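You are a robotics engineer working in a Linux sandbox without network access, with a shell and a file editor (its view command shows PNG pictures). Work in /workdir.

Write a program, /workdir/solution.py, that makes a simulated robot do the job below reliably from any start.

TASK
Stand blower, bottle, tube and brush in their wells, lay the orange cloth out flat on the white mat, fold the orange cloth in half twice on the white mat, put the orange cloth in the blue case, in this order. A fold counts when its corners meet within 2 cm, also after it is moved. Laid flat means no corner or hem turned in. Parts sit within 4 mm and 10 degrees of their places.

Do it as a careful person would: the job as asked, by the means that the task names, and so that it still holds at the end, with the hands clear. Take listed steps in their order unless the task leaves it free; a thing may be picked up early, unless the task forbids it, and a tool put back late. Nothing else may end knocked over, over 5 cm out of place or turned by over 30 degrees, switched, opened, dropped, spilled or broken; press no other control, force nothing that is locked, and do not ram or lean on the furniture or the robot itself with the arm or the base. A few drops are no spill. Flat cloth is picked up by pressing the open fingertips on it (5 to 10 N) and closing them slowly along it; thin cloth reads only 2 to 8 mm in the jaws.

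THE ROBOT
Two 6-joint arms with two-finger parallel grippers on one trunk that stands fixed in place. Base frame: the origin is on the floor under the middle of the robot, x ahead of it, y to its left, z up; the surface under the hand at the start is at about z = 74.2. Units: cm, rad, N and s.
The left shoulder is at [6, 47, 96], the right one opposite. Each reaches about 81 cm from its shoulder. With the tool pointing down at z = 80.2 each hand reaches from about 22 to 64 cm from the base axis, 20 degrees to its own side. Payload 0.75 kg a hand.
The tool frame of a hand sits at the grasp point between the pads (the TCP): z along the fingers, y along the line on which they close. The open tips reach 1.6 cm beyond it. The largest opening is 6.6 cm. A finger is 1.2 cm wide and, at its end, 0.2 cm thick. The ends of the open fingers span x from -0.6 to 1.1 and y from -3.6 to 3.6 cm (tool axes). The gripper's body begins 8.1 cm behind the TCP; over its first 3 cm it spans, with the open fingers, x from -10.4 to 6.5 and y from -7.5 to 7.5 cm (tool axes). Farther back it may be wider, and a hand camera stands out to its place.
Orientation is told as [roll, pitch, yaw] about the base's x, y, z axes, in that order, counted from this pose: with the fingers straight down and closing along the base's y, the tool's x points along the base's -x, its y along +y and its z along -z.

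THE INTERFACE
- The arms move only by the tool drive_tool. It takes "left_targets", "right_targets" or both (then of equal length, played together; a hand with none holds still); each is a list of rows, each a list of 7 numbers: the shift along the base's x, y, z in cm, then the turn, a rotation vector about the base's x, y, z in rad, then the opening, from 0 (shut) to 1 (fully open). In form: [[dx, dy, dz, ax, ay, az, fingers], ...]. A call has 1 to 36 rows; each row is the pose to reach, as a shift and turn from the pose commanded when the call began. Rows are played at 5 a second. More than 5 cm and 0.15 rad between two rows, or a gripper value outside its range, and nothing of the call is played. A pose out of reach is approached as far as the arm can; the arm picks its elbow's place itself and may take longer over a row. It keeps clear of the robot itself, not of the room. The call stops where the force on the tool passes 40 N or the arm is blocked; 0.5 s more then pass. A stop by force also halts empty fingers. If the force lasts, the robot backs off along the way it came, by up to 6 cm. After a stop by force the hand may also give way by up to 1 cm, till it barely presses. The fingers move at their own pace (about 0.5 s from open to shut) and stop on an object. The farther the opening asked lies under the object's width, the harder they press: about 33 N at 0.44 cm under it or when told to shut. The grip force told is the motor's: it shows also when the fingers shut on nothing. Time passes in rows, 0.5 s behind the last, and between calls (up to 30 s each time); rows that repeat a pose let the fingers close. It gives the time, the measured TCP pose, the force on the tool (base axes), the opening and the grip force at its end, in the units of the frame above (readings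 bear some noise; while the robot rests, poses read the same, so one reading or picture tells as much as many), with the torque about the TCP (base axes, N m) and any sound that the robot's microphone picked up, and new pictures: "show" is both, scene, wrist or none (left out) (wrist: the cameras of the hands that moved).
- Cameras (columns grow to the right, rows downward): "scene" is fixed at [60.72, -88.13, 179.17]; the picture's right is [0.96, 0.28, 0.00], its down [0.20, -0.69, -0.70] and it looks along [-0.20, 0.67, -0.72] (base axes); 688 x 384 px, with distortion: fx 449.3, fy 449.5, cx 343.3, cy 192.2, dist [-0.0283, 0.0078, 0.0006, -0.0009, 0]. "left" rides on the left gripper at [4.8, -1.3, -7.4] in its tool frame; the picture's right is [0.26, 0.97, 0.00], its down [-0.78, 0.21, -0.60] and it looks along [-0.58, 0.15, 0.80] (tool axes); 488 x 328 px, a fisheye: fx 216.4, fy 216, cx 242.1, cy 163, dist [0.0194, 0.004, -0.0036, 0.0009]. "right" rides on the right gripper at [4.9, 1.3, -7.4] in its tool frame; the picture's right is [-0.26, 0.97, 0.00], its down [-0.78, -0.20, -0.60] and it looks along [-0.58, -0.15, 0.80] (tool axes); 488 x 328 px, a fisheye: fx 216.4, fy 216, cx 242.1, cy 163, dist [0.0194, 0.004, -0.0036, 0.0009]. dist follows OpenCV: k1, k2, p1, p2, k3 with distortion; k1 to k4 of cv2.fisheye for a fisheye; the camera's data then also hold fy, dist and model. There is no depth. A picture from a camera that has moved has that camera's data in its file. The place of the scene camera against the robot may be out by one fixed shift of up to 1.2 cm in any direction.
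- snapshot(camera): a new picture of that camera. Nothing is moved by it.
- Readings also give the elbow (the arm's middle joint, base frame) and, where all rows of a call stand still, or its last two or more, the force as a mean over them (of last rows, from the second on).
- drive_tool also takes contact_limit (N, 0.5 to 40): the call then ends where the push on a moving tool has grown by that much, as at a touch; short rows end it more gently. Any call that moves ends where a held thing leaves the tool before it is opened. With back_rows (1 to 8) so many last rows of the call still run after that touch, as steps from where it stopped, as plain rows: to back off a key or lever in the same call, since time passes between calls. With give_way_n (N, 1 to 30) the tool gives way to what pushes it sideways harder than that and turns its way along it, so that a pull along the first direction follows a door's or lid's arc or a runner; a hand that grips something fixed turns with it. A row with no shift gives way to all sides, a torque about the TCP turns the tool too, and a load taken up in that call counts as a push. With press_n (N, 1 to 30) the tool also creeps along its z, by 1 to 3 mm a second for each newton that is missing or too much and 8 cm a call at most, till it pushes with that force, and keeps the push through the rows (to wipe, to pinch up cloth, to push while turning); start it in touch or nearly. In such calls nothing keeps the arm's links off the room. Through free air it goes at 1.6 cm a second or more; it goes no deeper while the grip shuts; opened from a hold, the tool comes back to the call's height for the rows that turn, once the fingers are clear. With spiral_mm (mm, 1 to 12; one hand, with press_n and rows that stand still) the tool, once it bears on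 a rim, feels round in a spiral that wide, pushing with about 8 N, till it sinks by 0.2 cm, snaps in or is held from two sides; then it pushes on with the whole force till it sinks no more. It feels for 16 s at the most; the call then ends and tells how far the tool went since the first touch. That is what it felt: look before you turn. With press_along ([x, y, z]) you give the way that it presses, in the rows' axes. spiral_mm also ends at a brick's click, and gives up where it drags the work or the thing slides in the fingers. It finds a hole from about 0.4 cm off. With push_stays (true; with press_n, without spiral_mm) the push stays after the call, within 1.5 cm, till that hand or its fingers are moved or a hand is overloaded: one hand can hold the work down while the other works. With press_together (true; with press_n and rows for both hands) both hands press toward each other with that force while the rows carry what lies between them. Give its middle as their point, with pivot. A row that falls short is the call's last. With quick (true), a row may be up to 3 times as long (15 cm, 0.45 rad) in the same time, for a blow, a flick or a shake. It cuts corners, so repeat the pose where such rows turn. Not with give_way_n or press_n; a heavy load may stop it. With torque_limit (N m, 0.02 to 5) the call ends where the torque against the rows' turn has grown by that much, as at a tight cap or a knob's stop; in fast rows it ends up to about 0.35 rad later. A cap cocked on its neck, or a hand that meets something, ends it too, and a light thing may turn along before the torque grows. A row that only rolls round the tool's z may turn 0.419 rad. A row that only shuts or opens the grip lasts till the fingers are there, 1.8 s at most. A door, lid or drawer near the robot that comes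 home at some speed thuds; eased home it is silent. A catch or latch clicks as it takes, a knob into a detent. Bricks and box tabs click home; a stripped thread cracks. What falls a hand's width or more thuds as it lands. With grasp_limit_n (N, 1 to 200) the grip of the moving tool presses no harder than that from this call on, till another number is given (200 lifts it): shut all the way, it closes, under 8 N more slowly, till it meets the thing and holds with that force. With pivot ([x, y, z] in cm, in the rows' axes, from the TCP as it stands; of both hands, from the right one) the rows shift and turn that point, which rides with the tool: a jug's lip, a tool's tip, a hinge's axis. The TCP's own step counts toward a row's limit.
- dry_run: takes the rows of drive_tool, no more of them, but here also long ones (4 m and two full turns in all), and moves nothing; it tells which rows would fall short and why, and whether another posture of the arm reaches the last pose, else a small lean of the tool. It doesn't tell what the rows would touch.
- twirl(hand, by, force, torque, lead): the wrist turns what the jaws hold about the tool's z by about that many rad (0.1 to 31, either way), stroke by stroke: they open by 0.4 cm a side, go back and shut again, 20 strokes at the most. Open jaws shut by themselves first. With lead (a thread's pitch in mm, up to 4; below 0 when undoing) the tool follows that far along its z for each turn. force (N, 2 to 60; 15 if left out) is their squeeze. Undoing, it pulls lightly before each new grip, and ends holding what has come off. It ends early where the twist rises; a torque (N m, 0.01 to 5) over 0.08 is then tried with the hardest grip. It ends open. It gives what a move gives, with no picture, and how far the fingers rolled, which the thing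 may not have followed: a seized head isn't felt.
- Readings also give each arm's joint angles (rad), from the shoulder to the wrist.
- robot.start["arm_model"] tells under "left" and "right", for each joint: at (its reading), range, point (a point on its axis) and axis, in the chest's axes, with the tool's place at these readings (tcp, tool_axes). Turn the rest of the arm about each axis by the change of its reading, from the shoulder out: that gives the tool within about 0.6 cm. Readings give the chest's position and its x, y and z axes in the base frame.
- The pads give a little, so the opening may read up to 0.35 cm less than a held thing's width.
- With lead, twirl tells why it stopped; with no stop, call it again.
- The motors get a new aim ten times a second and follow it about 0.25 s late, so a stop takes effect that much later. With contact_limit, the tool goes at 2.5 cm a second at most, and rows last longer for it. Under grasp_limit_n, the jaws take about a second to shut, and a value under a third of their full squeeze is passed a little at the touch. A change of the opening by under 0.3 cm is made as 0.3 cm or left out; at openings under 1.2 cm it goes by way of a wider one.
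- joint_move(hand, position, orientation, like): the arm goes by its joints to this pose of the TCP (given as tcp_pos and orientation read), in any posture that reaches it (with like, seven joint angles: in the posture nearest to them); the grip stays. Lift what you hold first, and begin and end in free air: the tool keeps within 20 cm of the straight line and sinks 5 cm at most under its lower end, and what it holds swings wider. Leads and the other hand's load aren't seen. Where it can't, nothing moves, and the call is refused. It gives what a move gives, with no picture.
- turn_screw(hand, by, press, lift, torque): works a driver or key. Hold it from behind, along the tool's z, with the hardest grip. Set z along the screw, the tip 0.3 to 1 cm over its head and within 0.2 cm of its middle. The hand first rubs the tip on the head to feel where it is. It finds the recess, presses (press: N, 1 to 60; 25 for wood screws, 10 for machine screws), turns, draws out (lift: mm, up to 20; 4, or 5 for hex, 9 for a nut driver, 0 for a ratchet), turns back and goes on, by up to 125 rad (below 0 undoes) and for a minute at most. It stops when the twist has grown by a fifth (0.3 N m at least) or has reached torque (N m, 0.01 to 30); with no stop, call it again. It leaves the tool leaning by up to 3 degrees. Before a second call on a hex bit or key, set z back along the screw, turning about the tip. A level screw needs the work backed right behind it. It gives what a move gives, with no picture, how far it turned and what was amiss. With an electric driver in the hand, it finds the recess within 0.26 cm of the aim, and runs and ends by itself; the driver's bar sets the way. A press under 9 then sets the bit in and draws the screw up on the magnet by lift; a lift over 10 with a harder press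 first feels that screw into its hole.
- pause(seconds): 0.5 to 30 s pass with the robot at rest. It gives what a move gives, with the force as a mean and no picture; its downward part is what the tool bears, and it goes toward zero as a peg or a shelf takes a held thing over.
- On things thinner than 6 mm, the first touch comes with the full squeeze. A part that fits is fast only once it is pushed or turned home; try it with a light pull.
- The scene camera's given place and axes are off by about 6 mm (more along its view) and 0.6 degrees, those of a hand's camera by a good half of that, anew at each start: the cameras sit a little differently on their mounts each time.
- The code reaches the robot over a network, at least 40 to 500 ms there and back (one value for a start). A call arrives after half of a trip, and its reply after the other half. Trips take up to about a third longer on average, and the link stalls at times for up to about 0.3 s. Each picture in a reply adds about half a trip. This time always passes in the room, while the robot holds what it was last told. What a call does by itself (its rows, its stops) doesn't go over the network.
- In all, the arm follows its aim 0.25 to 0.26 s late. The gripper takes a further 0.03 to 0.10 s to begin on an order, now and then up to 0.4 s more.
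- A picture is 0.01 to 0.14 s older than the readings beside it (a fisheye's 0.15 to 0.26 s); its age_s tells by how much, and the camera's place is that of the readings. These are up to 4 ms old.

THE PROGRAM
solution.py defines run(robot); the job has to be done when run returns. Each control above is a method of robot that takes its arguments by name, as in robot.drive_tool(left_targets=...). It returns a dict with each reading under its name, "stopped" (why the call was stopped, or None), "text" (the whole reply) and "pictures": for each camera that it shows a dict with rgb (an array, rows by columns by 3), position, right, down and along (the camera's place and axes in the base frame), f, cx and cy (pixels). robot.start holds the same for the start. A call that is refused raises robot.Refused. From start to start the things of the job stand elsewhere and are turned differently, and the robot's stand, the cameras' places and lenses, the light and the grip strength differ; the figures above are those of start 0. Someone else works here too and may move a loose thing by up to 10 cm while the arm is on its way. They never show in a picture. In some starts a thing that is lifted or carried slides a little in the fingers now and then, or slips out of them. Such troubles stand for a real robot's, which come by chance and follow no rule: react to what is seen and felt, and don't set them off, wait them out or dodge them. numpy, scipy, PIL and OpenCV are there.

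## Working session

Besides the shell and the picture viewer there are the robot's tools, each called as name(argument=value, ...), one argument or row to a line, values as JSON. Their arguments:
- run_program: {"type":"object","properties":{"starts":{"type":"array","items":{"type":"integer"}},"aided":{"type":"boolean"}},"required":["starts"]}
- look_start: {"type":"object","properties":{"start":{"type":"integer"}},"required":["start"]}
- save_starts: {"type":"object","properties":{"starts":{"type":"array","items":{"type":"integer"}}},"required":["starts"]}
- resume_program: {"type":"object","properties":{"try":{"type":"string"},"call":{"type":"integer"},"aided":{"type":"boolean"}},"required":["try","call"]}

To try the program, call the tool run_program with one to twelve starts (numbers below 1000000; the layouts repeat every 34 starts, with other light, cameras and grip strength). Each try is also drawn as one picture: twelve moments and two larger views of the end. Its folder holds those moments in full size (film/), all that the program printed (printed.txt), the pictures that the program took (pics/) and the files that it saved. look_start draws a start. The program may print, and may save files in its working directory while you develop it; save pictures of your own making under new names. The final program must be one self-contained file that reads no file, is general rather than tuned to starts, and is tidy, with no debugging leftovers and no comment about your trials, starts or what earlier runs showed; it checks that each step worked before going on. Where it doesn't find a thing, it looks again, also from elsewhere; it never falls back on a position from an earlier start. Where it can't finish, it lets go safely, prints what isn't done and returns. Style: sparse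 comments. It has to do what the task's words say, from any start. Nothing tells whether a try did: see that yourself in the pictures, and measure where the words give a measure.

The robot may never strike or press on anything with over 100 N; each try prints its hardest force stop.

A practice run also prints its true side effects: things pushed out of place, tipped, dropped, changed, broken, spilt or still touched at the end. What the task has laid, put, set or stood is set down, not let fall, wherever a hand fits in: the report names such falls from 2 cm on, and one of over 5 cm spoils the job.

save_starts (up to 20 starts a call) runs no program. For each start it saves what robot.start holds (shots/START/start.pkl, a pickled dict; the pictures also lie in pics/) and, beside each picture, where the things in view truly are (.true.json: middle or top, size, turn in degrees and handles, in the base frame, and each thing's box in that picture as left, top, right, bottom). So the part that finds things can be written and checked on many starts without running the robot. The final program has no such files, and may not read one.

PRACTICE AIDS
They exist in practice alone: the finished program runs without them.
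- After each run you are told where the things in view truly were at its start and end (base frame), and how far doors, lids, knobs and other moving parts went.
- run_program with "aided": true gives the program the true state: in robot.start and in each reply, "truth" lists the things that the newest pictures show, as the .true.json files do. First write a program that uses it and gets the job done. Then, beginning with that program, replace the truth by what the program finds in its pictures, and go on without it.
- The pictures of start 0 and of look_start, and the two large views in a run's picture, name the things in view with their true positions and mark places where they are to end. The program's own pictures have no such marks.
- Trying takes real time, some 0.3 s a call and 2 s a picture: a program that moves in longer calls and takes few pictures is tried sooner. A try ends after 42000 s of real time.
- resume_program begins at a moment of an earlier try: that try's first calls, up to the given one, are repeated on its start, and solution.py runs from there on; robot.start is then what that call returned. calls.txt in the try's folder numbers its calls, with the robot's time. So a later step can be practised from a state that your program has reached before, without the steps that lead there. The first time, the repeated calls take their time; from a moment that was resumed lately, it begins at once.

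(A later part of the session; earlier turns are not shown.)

```bash
cd /workdir && grep -h "^T (" runs/24[7-9]*/log.txt runs/25*/log.txt runs/26*/log.txt | cut -c1-200; grep -l "^T (" runs/2*/log.txt | xargs -n1 head -1 | cut -c1-100; grep -l "^T (" runs/2*/log.txt
```

```text
T (0, 1, -0.5, 1.0, 3.8, 1) [0.1 0.8] -> [0.3 0.8] [0.26, 0.19] [([-0.02, -0.9 ,  0.16]), ([-0.13,  0.52,  1.4 ])]
T (1, 1, -0.5, 1.0, 3.8, 1) [1.  0.1] -> [0.3 0.3] [0.22, 0.26] [([ 0.09,  0.58, -0.11]), ([-0.07, -0.66,  0.25])]
T (0, 1, 0.7, 1.3, 3.6, 1) [0.2 0.8] -> [0.7 0.2] [0.74, 0.19] [([-0.56, -1.55, -0.01]), ([-1.44,  0.68, -0.05])]
T (1, 1, 1.4, 1.3, 3.6, 1) [0.6 0.1] -> [0.4 0.2] [0.26, 0.29] [([-1.39,  1.28, -0.11]), ([-2.11, -1.68,  0.21])]
T (0, 1, 0.2, 0.8, 3.6, 1) [0.9 0.1] -> [0.5 0.2] [0.26, 0.26] [([-0.01, -0.24,  0.57]), ([-0.17,  0.79,  0.01])]
T (1, 1, 0.2, 0.8, 3.6, 1) [0.2 0.2] -> [0.1 0.1] [0.26, 0.22] [([ 0.05,  0.83, -0.16]), ([-1.39, -0.58, -0.32])]
T (1, 1, 0.3, 1.0, 3.6, 1) [0.1 1.9] -> [0.1 1.1] missed missed
T (0, 1, 0.3, 1.0, 3.6, 1) [1.1 0.1] -> [0.1 0.3] [0.28, 0.3] [([-0.05, -0.42, -0.09]), ([-0.76,  1.02, -0.33])]
T (1, 0, 0.3, 1.0, 3.6, 1) [0.1 1.1] -> [0.1 0.9] [0.2, 0.22] [([-0.07, -1.23, -0.35]), ([-0.09,  0.68, -0.19])]
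T (1, 1, 0.3, 1.0, 5, 1) [0.1 0.9] -> [0.1 1. ] [0.26, 1.0] [([-0.07,  1.12, -0.34]), ([-0.66, -0.82,  0.74])]
SEEN 0 VARIANT {'state': '139_start120', 'do': [[0, 1, -0.5, 1.0, 3.8, 1], [1, 1, -0.5, 1.0, 3.8, 1]
SEEN 0 VARIANT {'state': '139_start103', 'do': [[1, 1, 0.3, 1.0, 3.6, 1], [0, 1, 0.3, 1.0, 3.6, 1], 
runs/247_start120/log.txt
runs/248_start103/log.txt
```

```bash
cd /workdir && cat > p1.py <<'EOF'
from ed import *
sub('f_cloth','''    def was_held(self, a, b):
''','''    def corner_rises(self, outline):
        """How high the corners of the flat cloth stand: seen low along a hem, a raised tip lies beyond the outline."""
        corners, rises = outline.quad(), []
        poses = {arm: self.viewpoint(arm, middle, 14.5, outline.yaw() - arm.side * np.pi / 2 - bearing(middle - arm.shoulder), 0.22, 0.2)
                 for arm, middle in ((self.left, corners[2:].mean(0)), (self.right, corners[:2].mean(0)))}
        if None in poses.values():
            return np.zeros(4)
        self.move({arm: [pose] for arm, pose in poses.items()}, step=3, rest=2)
        views = {arm: self.look(arm) for arm in self.arms}
        self.move({arm: [arm.raised(pose, 8)] for arm, pose in poses.items()}, step=3)
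        for corner, arm in zip(corners, (self.right, self.right, self.left, self.left)):
            points = Outline([views[arm]], outline.centre).points
            beyond, away = -outline.depth(points), np.abs(self.mat.local(points) - self.mat.local(corner))
            tip, hem = beyond[away.max(1) < 3.5], beyond[(away[:, 0] < 2) & (np.abs(away[:, 1] - 8) < 3)]
            rises.append(tip.max() - np.median(hem) if len(tip) and len(hem) else 0.0)
        rise_note(self, outline, views, rises)  #D
        return np.array(rises)

    def flatten(self, outline):
        """A corner that stands up is pinched and drawn smooth again, which takes most of its crease out."""
        index, corners = self.raised_corner, outline.corners()
        arm = self.right if index < 2 else self.left
        way, inward = unit(corners[[3 - index, index ^ 1]] - corners[index])[::-1 if self.pinches[index] % 2 else 1]
        self.pinches[index] += 1
        grips = [Grip(corners[index] + 2.0 * way + inward, bearing(way) + flip, 3.6, 1.8 * way) for flip in (0, np.pi)]
        for grip in sorted(grips, key=lambda grip: abs(self.twist(arm, grip.point, grip.closing))):
            if self.can_take(arm, grip):
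                self.hover({arm: grip})
                self.pinch({arm: grip}, thickness=0)
                return self.unpinch({arm: grip})

    def was_held(self, a, b):
''')
sub('f_cloth','''        self.strokes = np.zeros(5)

    def corner_grips''','''        self.strokes, self.pinches, self.raised_corner = np.zeros(5), np.zeros(4), 0

    def corner_grips''')
sub('f_cloth','''        self.strokes = np.zeros(5)
        couples''','''        self.strokes, self.pinches = np.zeros(5), np.zeros(4)
        couples''')
open('dev.py','a').write('''
def rise_note(c,o,views,rises):
    z=[(t:=cc(c))[norm(t-q).argmin(),2]-MAT_Z for q in o.quad()] if truth(c,'cloth') else []
    log('RISE',np.array(rises),'true',np.array(z),'dent',o.dents()[0]); dump(dict(views=o.views,centre=o.centre,low=list(views.values()),own=cc(c) if z else None,mat=c.mat),'rise%03d'%c.ncalls[0])
''')
EOF
python3 p1.py; cat > rise.py <<'EOF'
def run(robot):
    V.update(popq()); log('SEEN 0 VARIANT',V); e=Exp(robot,'/workdir/runs/%s/packed'%V['state'])
    def body(c):
        c.cloth_at=c.mat.centre
        for k in V['do']+[None]:
            o=c.see_cloth(); c.corner_rises(o); c.raised_corner=k; c.wary=False
            if k is not None: c.flatten(o)
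    record(e.c,robot,body)
EOF
./build.sh rise.py; echo '[{"state":"246_start123","do":[1,1,2,2]}]' > queue.json; grep -n "def local" -A3 src/a_core.py; grep -n "def raised" -A12 src/a_core.py
```

```text
239:    def local(self, points):
240-        return (at_height(points, MAT_Z) - self.centre) @ self.R[:, :2]
241-
242-    def ground(self, points):
447:    def raised(self, pose, height):
448-        """The pose lifted, and drawn in as far as the reach needs."""
449-        p, R = pose[0] + max(height, 0) * UP, pose[1]
450-        return p - max(0, self.reach((p, R)) - EASY_REACH) * heading(bearing(p - self.shoulder)), R
451-
452-    def reaches(self, *poses):
453-        """Whether these poses keep the elbow and the wrist bent."""
454-        return all(self.reach(pose) < EASY_REACH + 0.8 and (q := self.inverse(*pose)) is not None and q[4] > 0.17 for pose in poses)
455-
456-    def camera(self, p, R, errors=None):
457-        e = self.errors if errors is None else errors
458-        return p + R @ (self.mount[0] + e[13:16]), R @ rot(e[16:19]) @ self.mount[1]
459-
```

resume_program(
  try="246_start123",
  call=433,
  aided=true,
)

```text
start 123: the program ran to its end; ended at 759 s after 7 calls; force stops 0; side effects: none; picture: runs/265_start123/film.png
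truly, at the start (base frame, cm): black air blower middle [61.5, 33.7, 79.4], turned 133.0 degrees; white spray bottle middle [49.8, 50.3, 79.1], turned 11.0 degrees; yellow swab tube middle [67.4, 51.4, 78.2], turned -104.0 degrees; red keyboard brush middle [46.3, 30.7, 78.6], turned -72.0 degrees; orange cloth middle [31.7, 43.4, 76.2], its own corners [[27.8, 40.1, 74.1], [35.9, 35.2, 74.1], [26.0, 38.7, 76.8], [36.1, 55.6, 74.1]], 20% lying open; white mat top [43.5, 6.0, 74.2], turned -90.0 degrees; blue case top [37.0, -27.5, 74.4], turned -90.0 degrees; blue case middle [40.2, -27.5, 75.5], turned -90.0 degrees
truly, at the end (base frame, cm): black air blower middle [51.7, -19.4, 79.8], turned 48.0 degrees; white spray bottle middle [51.5, -25.8, 79.5], turned -66.0 degrees; yellow swab tube middle [51.5, -31.2, 78.6], turned -160.0 degrees; red keyboard brush middle [51.5, -36.2, 79.0], turned -92.0 degrees; orange cloth middle [46.6, 5.3, 74.4], its own corners [[32.0, -9.5, 74.3], [32.0, 19.8, 74.3], [60.2, 20.0, 75.9], [61.0, -7.7, 76.0]], 98% lying open; white mat top [43.5, 6.0, 74.2], turned -90.0 degrees; blue case top [37.0, -27.5, 74.4], turned -90.0 degrees; blue case middle [40.2, -27.5, 75.5], turned -90.0 degrees
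FAILED AttributeError("'Job' object has no attribute 'pinches'")
```

```bash
cd /workdir && ./show.sh 265; ls runs/265*
```

```text
== runs/265_start123
SEEN 0 VARIANT {'state': '246_start123', 'do': [1, 1, 2, 2]}
RISE [0.34 0.   1.36 0.24] true [0.1 1.8 1.7 0.1] dent [0.23 0.98 0.49 0.16]
FAILED 759.2 Traceback (most recent call last):
  File "solution.py", line 2635, in record
    try: body(c)
  File "solution.py", line 2948, in body
    if k is not None: c.flatten(o)
  File "solution.py", line 2086, in flatten
    way, inward = unit(corners[[3 - index, index ^ 1]] - corners[index])[::-1 if self.pinches[index] % 2 else 1]
AttributeError: 'Job' object has no attribute 'pinches'. Did you mean: 'pinch'?
calls.txt
film
film.png
log.txt
note00.pkl
pics
printed.txt
rise007.pkl
shots.pkl
solution.py
```

```bash
cd /workdir && grep -n "^def restore" -A12 dev.py; python3 -c "
from lib import *
n=load('runs/265_start123/rise007.pkl')
ims=[]
for v in n['low']:
    im=v.rgb.copy()
    for q in v.project(n['own']): cv2.circle(im,tuple(int(x) for x in q),4,(0,255,255),1)
    ims.append(cv2.resize(im,None,fx=1.5,fy=1.5)); print(v.p)
from PIL import Image; Image.fromarray(np.hstack(ims)).save('v/a.png')
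"
```

```text
29:def restore(cls,robot,name):
30-    d,a,rd=load(name)
31-    c=object.__new__(cls); c.__dict__.update(d); c.robot=robot
32-    c.reading={**rd,**(robot.start if robot else {})}
33-    c.arms=[]
34-    for x in a:
35-        arm=object.__new__(Arm); arm.__dict__.update(x); arm.rig=c; arm.sightings=[]; arm.finger_edges=None; c.arms.append(arm)
36-    c.arms=tuple(c.arms); c.left,c.right=c.arms
37-    c.packed=[i for i in c.items if i.name in d.get('npacked',[p.name for p in d.get('packed',[])])]; c.holder=c.outline=None; c.cloth_state='x'
38-    if len(c.packed)==4: c.heap=c.heap[:0]
39-    if c.case and len(c.case.place)==3: c.case=Case(*c.case.place)
40-    return c
41-def truth(c,name):
[46.3  23.19 88.6 ]
[ 46.76 -12.74  89.39]
```

View /workdir/v/a.png

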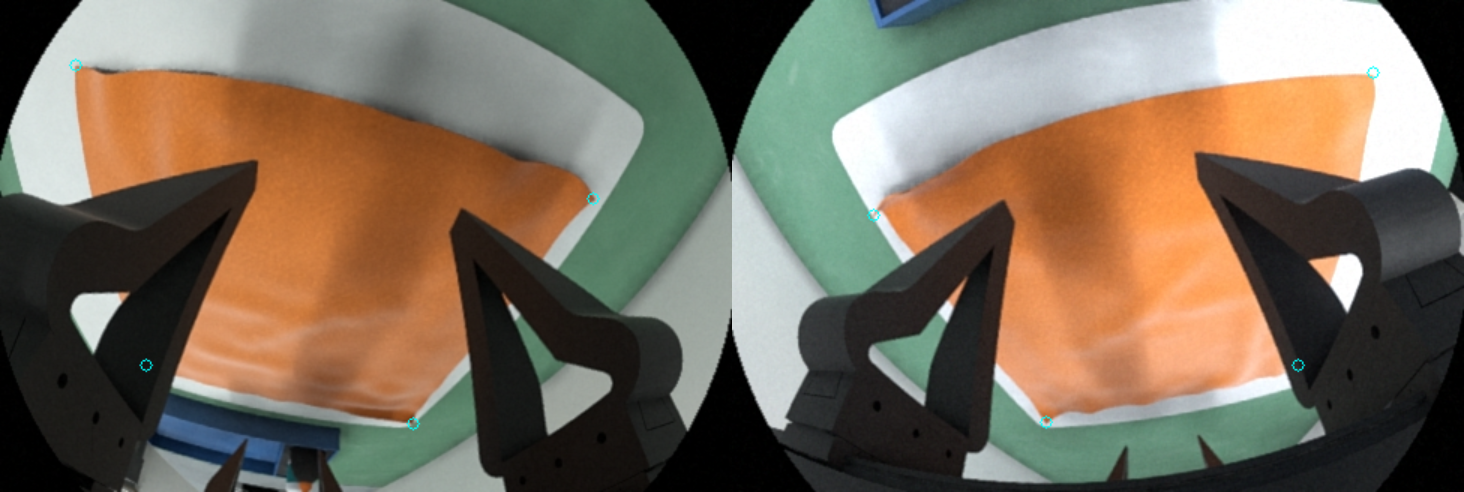

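```bash
cd /workdir && cat > p1.py <<'EOF'
from ed import *
cut('f_cloth','''        for corner, arm in zip(corners, (self.right, self.right, self.left, self.left)):''','''        rise_note''','''        for corner, arm in zip(corners, (self.right, self.right, self.left, self.left)):
            grid = Grid(corner, 4.5, 0.1)
            cloth = ndimage.binary_opening(is_orange(grid.draw(views[arm], views[arm].colours(), MAT_Z + 0.1)), iterations=2)
            rim = at_height(grid.xy[cloth & ~ndimage.binary_erosion(cloth)], MAT_Z)
            rises.append(np.max(-outline.depth(rim), initial=0))
''')
sub('dev.py','''c.holder=c.outline=None;''','''c.holder=c.outline=None; c.pinches=np.zeros(4);''')
EOF
python3 p1.py; ./build.sh rise.py; echo '[{"state":"246_start123","do":[1,1,2,2]}]' > queue.json
```

```text
(no output)
```

resume_program(
  try="246_start123",
  call=433,
  aided=true,
)

```text
start 123: the program ran to its end; ended at 838 s after 58 calls; force stops 0; side effects: none; picture: runs/266_start123/film.png
truly, at the start (base frame, cm): black air blower middle [61.5, 33.7, 79.4], turned 133.0 degrees; white spray bottle middle [49.8, 50.3, 79.1], turned 11.0 degrees; yellow swab tube middle [67.4, 51.4, 78.2], turned -104.0 degrees; red keyboard brush middle [46.3, 30.7, 78.6], turned -72.0 degrees; orange cloth middle [31.7, 43.4, 76.2], its own corners [[27.8, 40.1, 74.1], [35.9, 35.2, 74.1], [26.0, 38.7, 76.8], [36.1, 55.6, 74.1]], 20% lying open; white mat top [43.5, 6.0, 74.2], turned -90.0 degrees; blue case top [37.0, -27.5, 74.4], turned -90.0 degrees; blue case middle [40.2, -27.5, 75.5], turned -90.0 degrees
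truly, at the end (base frame, cm): black air blower middle [51.7, -19.4, 79.8], turned 48.0 degrees; white spray bottle middle [51.5, -25.8, 79.5], turned -66.0 degrees; yellow swab tube middle [51.5, -31.2, 78.6], turned -160.0 degrees; red keyboard brush middle [51.5, -36.2, 79.0], turned -92.0 degrees; orange cloth middle [47.0, 6.0, 74.4], its own corners [[32.7, -9.0, 74.3], [32.8, 20.3, 74.3], [61.0, 20.9, 74.4], [61.7, -6.1, 75.9]], 94% lying open; white mat top [43.5, 6.0, 74.2], turned -90.0 degrees; blue case top [37.0, -27.5, 74.4], turned -90.0 degrees; blue case middle [40.2, -27.5, 75.5], turned -90.0 degrees
```

```bash
cd /workdir && ./show.sh 266
```

```text
== runs/266_start123
SEEN 0 VARIANT {'state': '246_start123', 'do': [1, 1, 2, 2]}
RISE [0.03 0.57 0.97 0.16] true [0.1 1.8 1.7 0.1] dent [0.23 1.02 0.48 0.2 ]
RISE [0.19 0.67 1.05 0.22] true [0.1 1.8 1.7 0.1] dent [ 0.27  0.87  0.49 -0.05]
RISE [0.07 0.7  1.01 0.13] true [0.1 1.8 1.7 0.1] dent [0.32 0.94 0.45 0.11]
  down [ 0.38  0.08 -0.27 74.5   6.4 ]
RISE [0.14 0.64 0.53 0.09] true [0.1 1.7 0.8 0.1] dent [0.34 1.2  0.26 0.01]
  down [ 0.29 -0.11  0.83 74.57  7.5 ]
  down [ 0.04  0.08  0.03 74.53  5.7 ]
RISE [0.17 0.59 0.89 0.17] true [0.1 1.7 0.2 0.1] dent [0.61 1.33 0.06 0.05]
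```

```bash
cd /workdir && for r in 256 257 258 259 260 261 262; do G='VARIANT|^  T |bent|FOLDED' ./show.sh $r; done 2>&1 | cut -c1-220
```

```text
== runs/256_start123
SEEN 0 VARIANT {'state': '246_start123', 'do': [['peek', 0.8, 12, 1.5], ['peek', 0, 12, 1.5], ['peek', -0.8, 12, 1.5], ['peek', -1.57, 12, 1.5], ['peek', -2.0, 12, 1.5], ['peek', -0.8, 15, 0
== runs/257_start123
SEEN 0 VARIANT {'state': '246_start123', 'do': [['dab', 1.5, 1.8, 10, 20], ['dab', 2.5, 2.8, 10, 5], ['pinch', 2, 1.3, 1.57, 3.6, 1, 15]]}
  T start  0:(8.5 7.1 0.2) 1:(7.7 7.2 0.1) 2:(8.1 6.7 0.1) 3:(7.4 5.6 1.8) max 2.5 [6.6, 6.59] R (1.4 -12.2 19.3) L (1.4 12.0 19.3)
  T on     0:(9.0 6.5 0.9) 1:(8.1 6.9 0.3) 2:(8.5 6.5 0.0) 3:(8.3 5.2 0.3) max 1.7 [0.0, 6.59] R (-12.5 -43.9 26.7) L (7.8 4.9 0.4)
  T dab    0:(8.9 6.8 0.2) 1:(8.0 7.0 0.1) 2:(8.5 6.5 0.1) 3:(8.0 5.3 1.5) max 2.2 [0.0, 6.59] R (-12.5 -43.9 26.7) L (7.3 5.3 4.9)
  T on     0:(9.2 6.5 0.8) 1:(8.4 6.6 0.6) 2:(8.9 6.2 0.1) 3:(8.4 4.8 1.2) max 1.9 [0.0, 6.59] R (-12.5 -43.9 26.7) L (6.7 3.8 0.4)
  T dab    0:(9.2 6.6 0.3) 1:(8.4 6.7 0.1) 2:(8.8 6.2 0.1) 3:(8.4 5.0 1.4) max 2.1 [0.0, 6.59] R (-12.5 -43.9 26.7) L (6.1 4.3 4.7)
  T on     0:(9.7 6.4 0.1) 1:(8.7 6.5 0.2) 2:(9.1 6.2 0.1) 3:(8.9 2.4 0.6) max 4.1 [0.23, 6.59] R (-12.5 -43.9 26.7) L (7.0 2.4 0.3)
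  T pinch  0:(9.7 6.5 0.2) 1:(8.6 6.5 0.1) 2:(9.0 6.2 0.1) 3:(8.5 4.0 0.9) max 2.9 [3.55, 6.59] R (-12.5 -43.9 26.7) L (6.4 4.0 6.8)
== runs/258_start123
SEEN 0 VARIANT {'state': '246_start123', 'do': [['pinch', 1.3, 1.5, 0.8, 3.6, 1, 15]]}
  T start  0:(8.5 7.1 0.2) 1:(7.7 7.2 0.1) 2:(8.1 6.7 0.1) 3:(7.4 5.6 1.8) max 2.5 [6.6, 6.59] R (1.3 -12.2 19.4) L (1.4 12.0 19.3)
  T on     0:(8.1 6.1 1.5) 1:(7.5 6.2 0.1) 2:(7.6 5.8 0.1) 3:(5.8 3.3 0.2) max 3.8 [0.24, 6.59] R (-12.5 -44.0 26.6) L (5.7 3.3 0.3)
  T pinch  0:(8.6 7.2 0.4) 1:(7.7 7.1 0.1) 2:(8.0 6.5 0.1) 3:(5.9 3.6 0.5) max 4.5 [3.58, 6.59] R (-12.5 -44.0 26.6) L (6.0 4.2 6.0)
== runs/259_start123
SEEN 0 VARIANT {'state': '246_start123', 'do': [['pinch', 1.2, 2.2, 0, 3.6, 1, 15]]}
  T start  0:(8.5 7.1 0.2) 1:(7.7 7.2 0.1) 2:(8.1 6.7 0.1) 3:(7.4 5.6 1.8) max 2.5 [6.6, 6.59] R (1.3 -12.2 19.4) L (1.4 12.0 19.3)
  T on     0:(7.4 6.2 1.8) 1:(7.5 7.0 0.3) 2:(7.9 6.7 0.1) 3:(4.4 5.9 0.4) max 3.6 [0.24, 6.59] R (-12.5 -43.9 26.6) L (4.3 5.1 0.4)
  T pinch  0:(8.8 6.9 0.7) 1:(8.0 7.0 0.2) 2:(8.6 6.6 0.1) 3:(7.0 6.0 0.6) max 2.0 [3.6, 6.59] R (-12.5 -43.9 26.6) L (5.7 4.9 5.8)
== runs/260_start123
SEEN 0 VARIANT {'state': '246_start123', 'do': [['iron', 4.5, 4.5, 0.8, 6, 1, 4], ['iron', 13.5, 4.5, 1.57, 6, 0, 7], ['iron', 6, 2.2, 0, 6, 1, 4]]}
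  T start  0:(8.5 7.1 0.2) 1:(7.7 7.2 0.1) 2:(8.1 6.7 0.1) 3:(7.4 5.6 1.8) max 2.5 [6.6, 6.59] R (1.3 -12.2 19.4) L (1.4 12.0 19.3)
  T iron   0:(11.6 10.4 0.3) 1:(10.9 10.3 0.1) 2:(11.3 9.9 0.1) 3:(10.5 9.3 1.8) max 2.2 [6.02, 6.59] R (-12.5 -44.0 26.6) L (6.3 4.3 5.8)
  T iron   0:(11.6 10.4 0.3) 1:(10.9 10.3 0.1) 2:(11.3 9.9 0.1) 3:(10.5 9.3 1.8) max 2.2 [5.95, 6.59] R (-12.5 -44.0 26.6) L (-4.4 2.1 5.8)
  T iron   0:(12.2 10.0 0.3) 1:(11.5 10.0 0.1) 2:(11.9 9.5 0.1) 3:(11.0 9.1 1.8) max 2.1 [6.01, 6.59] R (-12.5 -44.0 26.6) L (5.6 4.3 5.5)
== runs/261_start123
SEEN 0 VARIANT {'state': '246_start123', 'do': [['iron', 1.8, 6, 1.57, 6, 1, 4], ['iron', 6, 1.8, 0, 6, 1, 4]]}
  T start  0:(8.5 7.1 0.2) 1:(7.7 7.2 0.1) 2:(8.1 6.7 0.1) 3:(7.4 5.6 1.8) max 2.5 [6.6, 6.59] R (1.3 -12.2 19.4) L (1.4 12.0 19.3)
== runs/262_start123
SEEN 0 VARIANT {'state': '246_start123', 'folds': 1, 'bend': [0.4, 0.25, 0.4]}
  bent     0:(-19.3 4.0 5.7) 1:(4.8 9.6 0.1) 2:(5.3 9.2 0.1) 3:(-19.4 4.3 5.0) max 25.8 [0.28, 0.17] R (-15.0 -6.0 3.2) L (-19.8 2.3 2.8)
  FOLDED   0:(5.3 10.0 0.7) 1:(4.9 9.5 0.1) 2:(5.3 9.2 0.1) 3:(4.0 8.9 1.7) max 2.1 [3.53, 3.53] R (9.0 -0.8 8.3) L (6.5 7.4 8.2)
```

```bash
cd /workdir && cat > p1.py <<'EOF'
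from ed import *
cut('f_cloth','''    def flatten(self, outline):''','''    def was_held''','')
sub('f_cloth','''        self.strokes, self.pinches, self.raised_corner = np.zeros(5), np.zeros(4), 0
''','''        self.strokes = np.zeros(5)
''')
sub('f_cloth','''        self.strokes, self.pinches = np.zeros(5), np.zeros(4)
''','''        self.strokes = np.zeros(5)
''')
sub('f_cloth','''    def spread_once(self, outline, over=False):''','''    def turn_round(self, outline):
        """Lays the cloth anew by a side hem."""
        self.stale = 4
        self.spread_once(outline)

    def spread_once(self, outline, over=False):''')
sub('h_job','''            if on_mat and outline.is_folded(0):
                return self.first_fold, 1
''','''            if on_mat and outline.is_folded(0):
                # the far right corner will end on top, where nothing holds it down
                if 2 * self.corner_rises(outline)[1] + outline.dents()[0][1] > 2:
                    return self.turn_round, 0
                return self.first_fold, 1
''')
sub('h_job','''            if folds == 2 and self.in_case''','''            if folds: close_note(self, outline, folds)  #D
            if folds == 2 and self.in_case''')
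open('dev.py','a').write('''
def close_note(c,o,folds):
    if folds!=2 or not 170<o.area<270: return
    inside=c.in_case(o); q=o.quad(); arm=c.right if inside else c.left
    p=at_height(cc(c).mean(0),MAT_Z) if truth(c,'cloth') else q[2]; views=[]
    for swing in (0.5,-0.5):
        pose=c.viewpoint(arm,p,16 if inside else 13,swing,0.15,0.2)
        if pose is None: continue
        c.take_turn(arm); c.go(arm,arm.raised(pose,3),pose,grip=1.0,step=3,rest=2); views.append(c.look(arm))
    c.rise(arm)
    dump(dict(views=o.views,centre=o.centre,low=views,own=cc(c) if truth(c,'cloth') else None,mat=c.mat,inside=inside),'close%03d'%c.ncalls[0])
''')
sub('t30.py','''    do(c.turn,Fake(c.mat.point(max(STAND_X+26.5-mx,-2.5),3.2)[:2],0,14.6,29.6))
    do(c.slide,Fake(c.cloth_at[:2],0,29.6,14.6))
''','''    do(c.crease,Fake((40,4),0,29.6,14.6))
    do(c.slide,Fake((40,4),0,29.6,14.6))
''')
sub('t30.py','''do(c.second_fold,Fake(m+d,yaw,29.6,14.6))
''','''do(c.second_fold,Fake(m+d,yaw,29.6,13.6))
''')
sub('full.py','ROUNDS=36','ROUNDS=44')
EOF
python3 p1.py; ./build.sh full.py; python3 t30.py; cat t36.py | tail -12
```

```text
MAT 38.5 6 [ 32.   -27.47   0.  ]
   crease [40.  4.]
   slide [47.5  2. ]
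   second_fold [44.6  4.8] stand=1.78(r.second_fold) items=1.54(r.take_end) arms=0.2(take_end)
   second_fold [45.5  2.8] jump=-0.61(l.second_fold) q4=0.18(l.second_fold) stand=0.48(l.take_end) arms=0.1(take_end)
   second_fold [44.1  6.3] stand=1.61(r.second_fold) items=2.89(r.take_end) arms=0.1(take_end)
   second_fold [46.   4.3] jump=-0.77(l.second_fold) q4=0.15(l.second_fold) stand=1.88(l.take_end) arms=0.1(take_end)
   second_fold [45.   2.3] jump=-0.55(l.second_fold) stand=1.88(l.take_end) items=2.52(r.carry) arms=0.1(take_end)
   second_fold [45.1  3.7] jump=-0.37(l.second_fold) stand=1.62(l.take_end) arms=0.1(take_end)
   stow [ 32.  -27.5]
   stow [ 32.  -27.5]
   stow [ 32.  -27.5] miss=-0.76(r.take_spine)
   stow [ 32.  -27.5]
MAT 38.5 11 [ 32.   -22.47   0.  ]
   crease [40.  4.]
   slide [47.5  4. ]
   second_fold [43.6  5.8] stand=1.49(r.second_fold) items=0.17(r.bear) arms=0.2(take_end)
   second_fold [45.5  6.8] jump=-0.76(l.second_fold) q4=0.14(l.second_fold) stand=0.48(l.take_end) items=0.63(r.shed) arms=0.1(take_end)
   second_fold [43.1  7.3] jump=-0.33(l.second_fold) stand=1.44(r.second_fold) items=1.6(r.bear) arms=0.2(take_end)
   second_fold [45.   7.3] jump=-0.96(l.second_fold) q4=0.11(l.second_fold) stand=1.88(l.take_end) items=1.14(r.shed) arms=0.2(take_end)
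   second_fold [45.   7.3] jump=-0.69(l.second_fold) q4=0.17(l.second_fold) stand=1.88(l.take_end) items=1.14(r.shed) arms=0.1(take_end)
   second_fold [44.1  6.7] jump=-0.44(l.second_fold) stand=1.57(r.second_fold) items=1.3(r.shed) arms=0.1(take_end)
   slide [44.1  3. ] items=2.48(l.bear)
   stow [ 32.  -22.5]
   stow [ 32.  -22.5]
   stow [ 32.  -22.5] miss=-0.76(r.take_spine)
   stow [ 32.  -22.5]
MAT 43.5 6 [ 37.   -27.47   0.  ]
   crease [40.  4.]
   slide [48.5  2. ]
   second_fold [45.6  3.8] arms=0.2(take_end)
   second_fold [45.5  2.8] jump=-0.64(l.second_fold) q4=0.18(l.second_fold) stand=1.4(l.take_end) items=2.9(r.shed) arms=0.1(take_end)
   second_fold [45.1  5.3] arms=0.2(take_end)
   second_fold [47.   4.3] jump=-0.81(l.second_fold) q4=0.15(l.second_fold) arms=0.1(take_end)
   second_fold [46.   3.3] jump=-0.55(l.second_fold) arms=0.1(take_end)
   second_fold [46.1  3.7] jump=-0.38(l.second_fold) arms=0.1(take_end)
   stow [ 37.  -27.5]
   stow [ 37.  -27.5]
   stow [ 37.  -27.5] miss=-0.76(r.take_spine)
   stow [ 37.  -27.5]
MAT 48.5 1 [ 42.   -32.47   0.  ]
   crease [40.  4.]
   slide [48.5  2. ]
   second_fold [46.6  2.8] arms=0.2(take_end)
   second_fold [45.5  2.8] jump=-0.64(l.second_fold) q4=0.18(l.second_fold) stand=1.4(l.take_end) arms=0.1(take_end)
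   second_fold [46.1  4.3] arms=0.2(take_end)
   second_fold [47.   4.3] jump=-0.81(l.second_fold) q4=0.15(l.second_fold) arms=0.1(take_end)
   second_fold [47.   1.3] jump=-0.55(l.second_fold) arms=0.1(take_end)
   second_fold [47.1  3.7] jump=-0.38(l.second_fold) arms=0.1(take_end)
   stow [ 42.  -32.5] roll=0.21(r.lift_off)
   stow [ 42.  -32.5] roll=0.21(r.lift_off)
   stow [ 42.  -32.5] miss=-0.76(r.take_spine) roll=0.21(r.lift_off)
   stow [ 42.  -32.5] roll=0.21(r.lift_off)
from t30 import *
for mx,my in ((38.5,1),(38.5,6),(38.5,11),(43.5,1),(43.5,6),(48.5,1),(53.5,1)):
    c=mock(mx,my); print(mx,my); td=c.touch_down
    def touch(g,*a): print('      touch',[(x.point[:2].round(1),round(float(wrap(x.closing,np.pi)),1)) for x in g.values()]); td(g,*a)
    c.touch_down=touch
    def do(f,o):
        c.park(*c.arms); c.cloth_views(o.centre,32)
        c.stats={}; c.outline=o; c.cloth_at=o.centre
        try: f(o); print('  ',f.__name__,c.cloth_at[:2].round(1),*[f'{k}={v[0]}({v[1]})' for k,v in c.stats.items() if v[0]<dict(miss=-.1,jump=-.3,q4=.2,stand=2,items=3,reach=-.5,roll=.25,arms=1)[k]])
        except Trouble as e: print('  ',f.__name__,'FAIL',e,[f.name for f in traceback.extract_tb(e.__traceback__)])
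    do(c.first_fold,Fake(c.flat_place()[:2],0,29.6,29.6))
    h=Fake(c.cloth_at[:2]-(0,.8),0,29.6,14.6); do(c.crease,h); do(c.slide,h)
```

```bash
cd /workdir && cat > p1.py <<'EOF'
from ed import *
cut('g_fold','''        self.move({arm: [arm.hand(middle + arm.side * span / 2 * across + 3 * UP''','''        if "bend"''','''        self.move({arm: [arm.hand(middle + arm.side * span / 2 * across + 3 * UP, grips[arm].closing, lean) for middle in (first, first + drag)]
                   for arm, lean in zip(self.arms, (-np.clip(1.2 - 0.08 * span, 0.3, 0.55) * (across + V.get("k", 0.5) * way), 0.6 * across))}, step=1.5)
''')
EOF
python3 p1.py; ./build.sh full.py; cat > t39.py <<'EOF'
from t30 import *
for mx,my in ((38.5,11),(48.5,1)):
  for k in (.3,.5,.7,.9):
    c=mock(mx,my); V['k']=k; te=c.take_end
    def take(h): te(h); c.stats={}
    c.take_end=take
    for wid in (13.6,14.5):
      out=[]
      for d,yaw in (((1.5,0),.13),((-1.5,0),-.12),((0,1.5),-.12),((0,0),0)):
        o=Fake((40,4),0,29.6,wid); o=Fake((o.centre+c.off_place(o))[:2]+d,yaw,29.6,wid)
        c.park(*c.arms); c.cloth_views(o.centre,32); c.outline=o; c.second_fold(o); out.append([c.stats[n][0] for n in ('jump','q4','stand','arms','reach','miss')])
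      print(mx,my,k,wid,np.min(out,0),out[-1])
EOF
python3 t39.py
```

```text
38.5 11 0.3 13.6 [-0.95  0.11  1.49  1.8   0.37 -0.01] [-0.44, 0.25, 1.57, 2.0, 0.39, -0.01]
38.5 11 0.3 14.5 [-0.75  0.14  1.49  1.8   0.33 -0.01] [-0.42, 0.28, 1.57, 2.0, 0.33, -0.01]
38.5 11 0.5 13.6 [-0.96  0.11  1.49  1.9   0.37 -0.01] [-0.46, 0.25, 1.57, 2.3, 0.39, -0.01]
38.5 11 0.5 14.5 [-0.87  0.14  1.49  2.    0.33 -0.01] [-0.41, 0.28, 1.57, 2.2, 0.33, -0.01]
38.5 11 0.7 13.6 [-1.08  0.11  1.49  1.8   0.37 -0.01] [-0.45, 0.25, 1.57, 2.2, 0.39, -0.01]
38.5 11 0.7 14.5 [-0.85  0.13  1.49  2.2   0.33 -0.01] [-0.4, 0.28, 1.57, 2.5, 0.33, -0.01]
38.5 11 0.9 13.6 [-1.07  0.11  1.49  1.7   0.37 -0.01] [-0.44, 0.26, 1.57, 2.2, 0.39, -0.01]
38.5 11 0.9 14.5 [-0.82  0.13  1.49  2.1   0.33 -0.01] [-0.43, 0.28, 1.57, 2.5, 0.33, -0.01]
48.5 1 0.3 13.6 [-0.73  0.15  2.23  2.1   0.02 -0.01] [-0.36, 0.29, 3.15, 2.3, 0.38, -0.01]
48.5 1 0.3 14.5 [-0.64  0.18  2.23  2.2  -0.   -0.01] [-0.37, 0.32, 3.15, 2.3, 0.31, -0.01]
48.5 1 0.5 13.6 [-0.74  0.15  2.23  1.9   0.02 -0.01] [-0.39, 0.29, 3.15, 2.3, 0.38, -0.01]
48.5 1 0.5 14.5 [-0.71  0.18  2.23  2.2  -0.   -0.01] [-0.36, 0.32, 3.15, 2.5, 0.31, -0.01]
48.5 1 0.7 13.6 [-0.84  0.16  2.23  1.8   0.02 -0.01] [-0.39, 0.3, 3.15, 2.2, 0.38, -0.01]
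48.5 1 0.7 14.5 [-0.71  0.18  2.23  2.2  -0.   -0.01] [-0.35, 0.32, 3.15, 2.5, 0.31, -0.01]
48.5 1 0.9 13.6 [-0.84  0.16  2.23  1.7   0.02 -0.01] [-0.38, 0.3, 3.15, 2.2, 0.38, -0.01]
48.5 1 0.9 14.5 [-0.71  0.17  2.23  2.1  -0.   -0.01] [-0.37, 0.32, 3.15, 2.5, 0.31, -0.01]
```

```bash
cd /workdir && cat > p1.py <<'EOF'
from ed import *
cut('g_fold','''        self.move({arm: [arm.hand(middle + arm.side * span / 2 * across + 3 * UP''','''        if "bend"''','''        leans = np.outer((V.get("k", 0.35), np.clip(1.2 - 0.08 * span, 0.3, 0.55)), -across - 0.45 * way), [0.6 * across] * 2
        self.move({arm: [arm.hand(first + shift + arm.side * span / 2 * across + 3 * UP, grips[arm].closing, lean) for shift, lean in zip((0, drag), both)]
                   for arm, both in zip(self.arms, leans)}, step=1.5)
''')
EOF
python3 p1.py; ./build.sh full.py; sed -i 's/for k in (.3,.5,.7,.9)/for k in (.2,.28,.35)/' t39.py; python3 t39.py
```

```text
38.5 11 0.2 13.6 [-0.58  0.21  1.49  0.3   0.37 -0.01] [-0.34, 0.3, 1.57, 0.4, 0.39, -0.01]
38.5 11 0.2 14.5 [-0.6   0.2   1.49  1.    0.33 -0.01] [-0.35, 0.3, 1.57, 1.2, 0.33, -0.01]
38.5 11 0.28 13.6 [-0.74  0.16  1.49  1.2   0.37 -0.01] [-0.37, 0.3, 1.57, 1.4, 0.39, -0.01]
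38.5 11 0.28 14.5 [-0.77  0.15  1.49  1.8   0.33 -0.01] [-0.38, 0.29, 1.57, 2.0, 0.33, -0.01]
38.5 11 0.35 13.6 [-0.97  0.12  1.49  1.9   0.37 -0.01] [-0.43, 0.25, 1.57, 2.2, 0.39, -0.01]
38.5 11 0.35 14.5 [-1.02  0.11  1.49  2.3   0.33 -0.01] [-0.45, 0.25, 1.57, 2.5, 0.33, -0.01]
48.5 1 0.2 13.6 [-0.49  0.23  2.23  0.3   0.02 -0.01] [-0.31, 0.34, 3.15, 0.4, 0.38, -0.01]
48.5 1 0.2 14.5 [-0.51  0.23  2.23  1.2  -0.   -0.01] [-0.31, 0.34, 3.15, 1.3, 0.31, -0.01]
48.5 1 0.28 13.6 [-0.61  0.2   2.23  1.2   0.02 -0.01] [-0.33, 0.34, 3.15, 1.4, 0.38, -0.01]
48.5 1 0.28 14.5 [-0.65  0.19  2.23  2.   -0.   -0.01] [-0.34, 0.33, 3.15, 2.3, 0.31, -0.01]
48.5 1 0.35 13.6 [-0.79  0.16  2.23  1.9   0.02 -0.01] [-0.38, 0.3, 3.15, 2.2, 0.38, -0.01]
48.5 1 0.35 14.5 [-0.84  0.15  2.23  2.7  -0.   -0.01] [-0.39, 0.29, 3.15, 2.7, 0.31, -0.01]
```

```bash
cd /workdir && cat > p1.py <<'EOF'
from ed import *
sub('g_fold','''V.get("k", 0.35)''','0.3')
sub('g_fold','''        if "bend" in V: bend(self, grips, way, across)  #D
''','')
EOF
python3 p1.py; ./build.sh; grep -nE "\bV[.\[]|\blog\(|\btell\(|traceback" solution.py; ./build.sh full.py; echo '[]' > queue.json
```

```text
110:    return np.concatenate([(rgb - level) / (3 * level + 12), 0.08 * np.log(np.clip(level, 32, 130))], -1)
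197:            brighter = np.log(inner.mean(-1) / outer.mean(-1)) * np.where(colours == BLACK, -1, 1)[:, None]
841:            score = np.exp(np.log(scores).mean(0))
```

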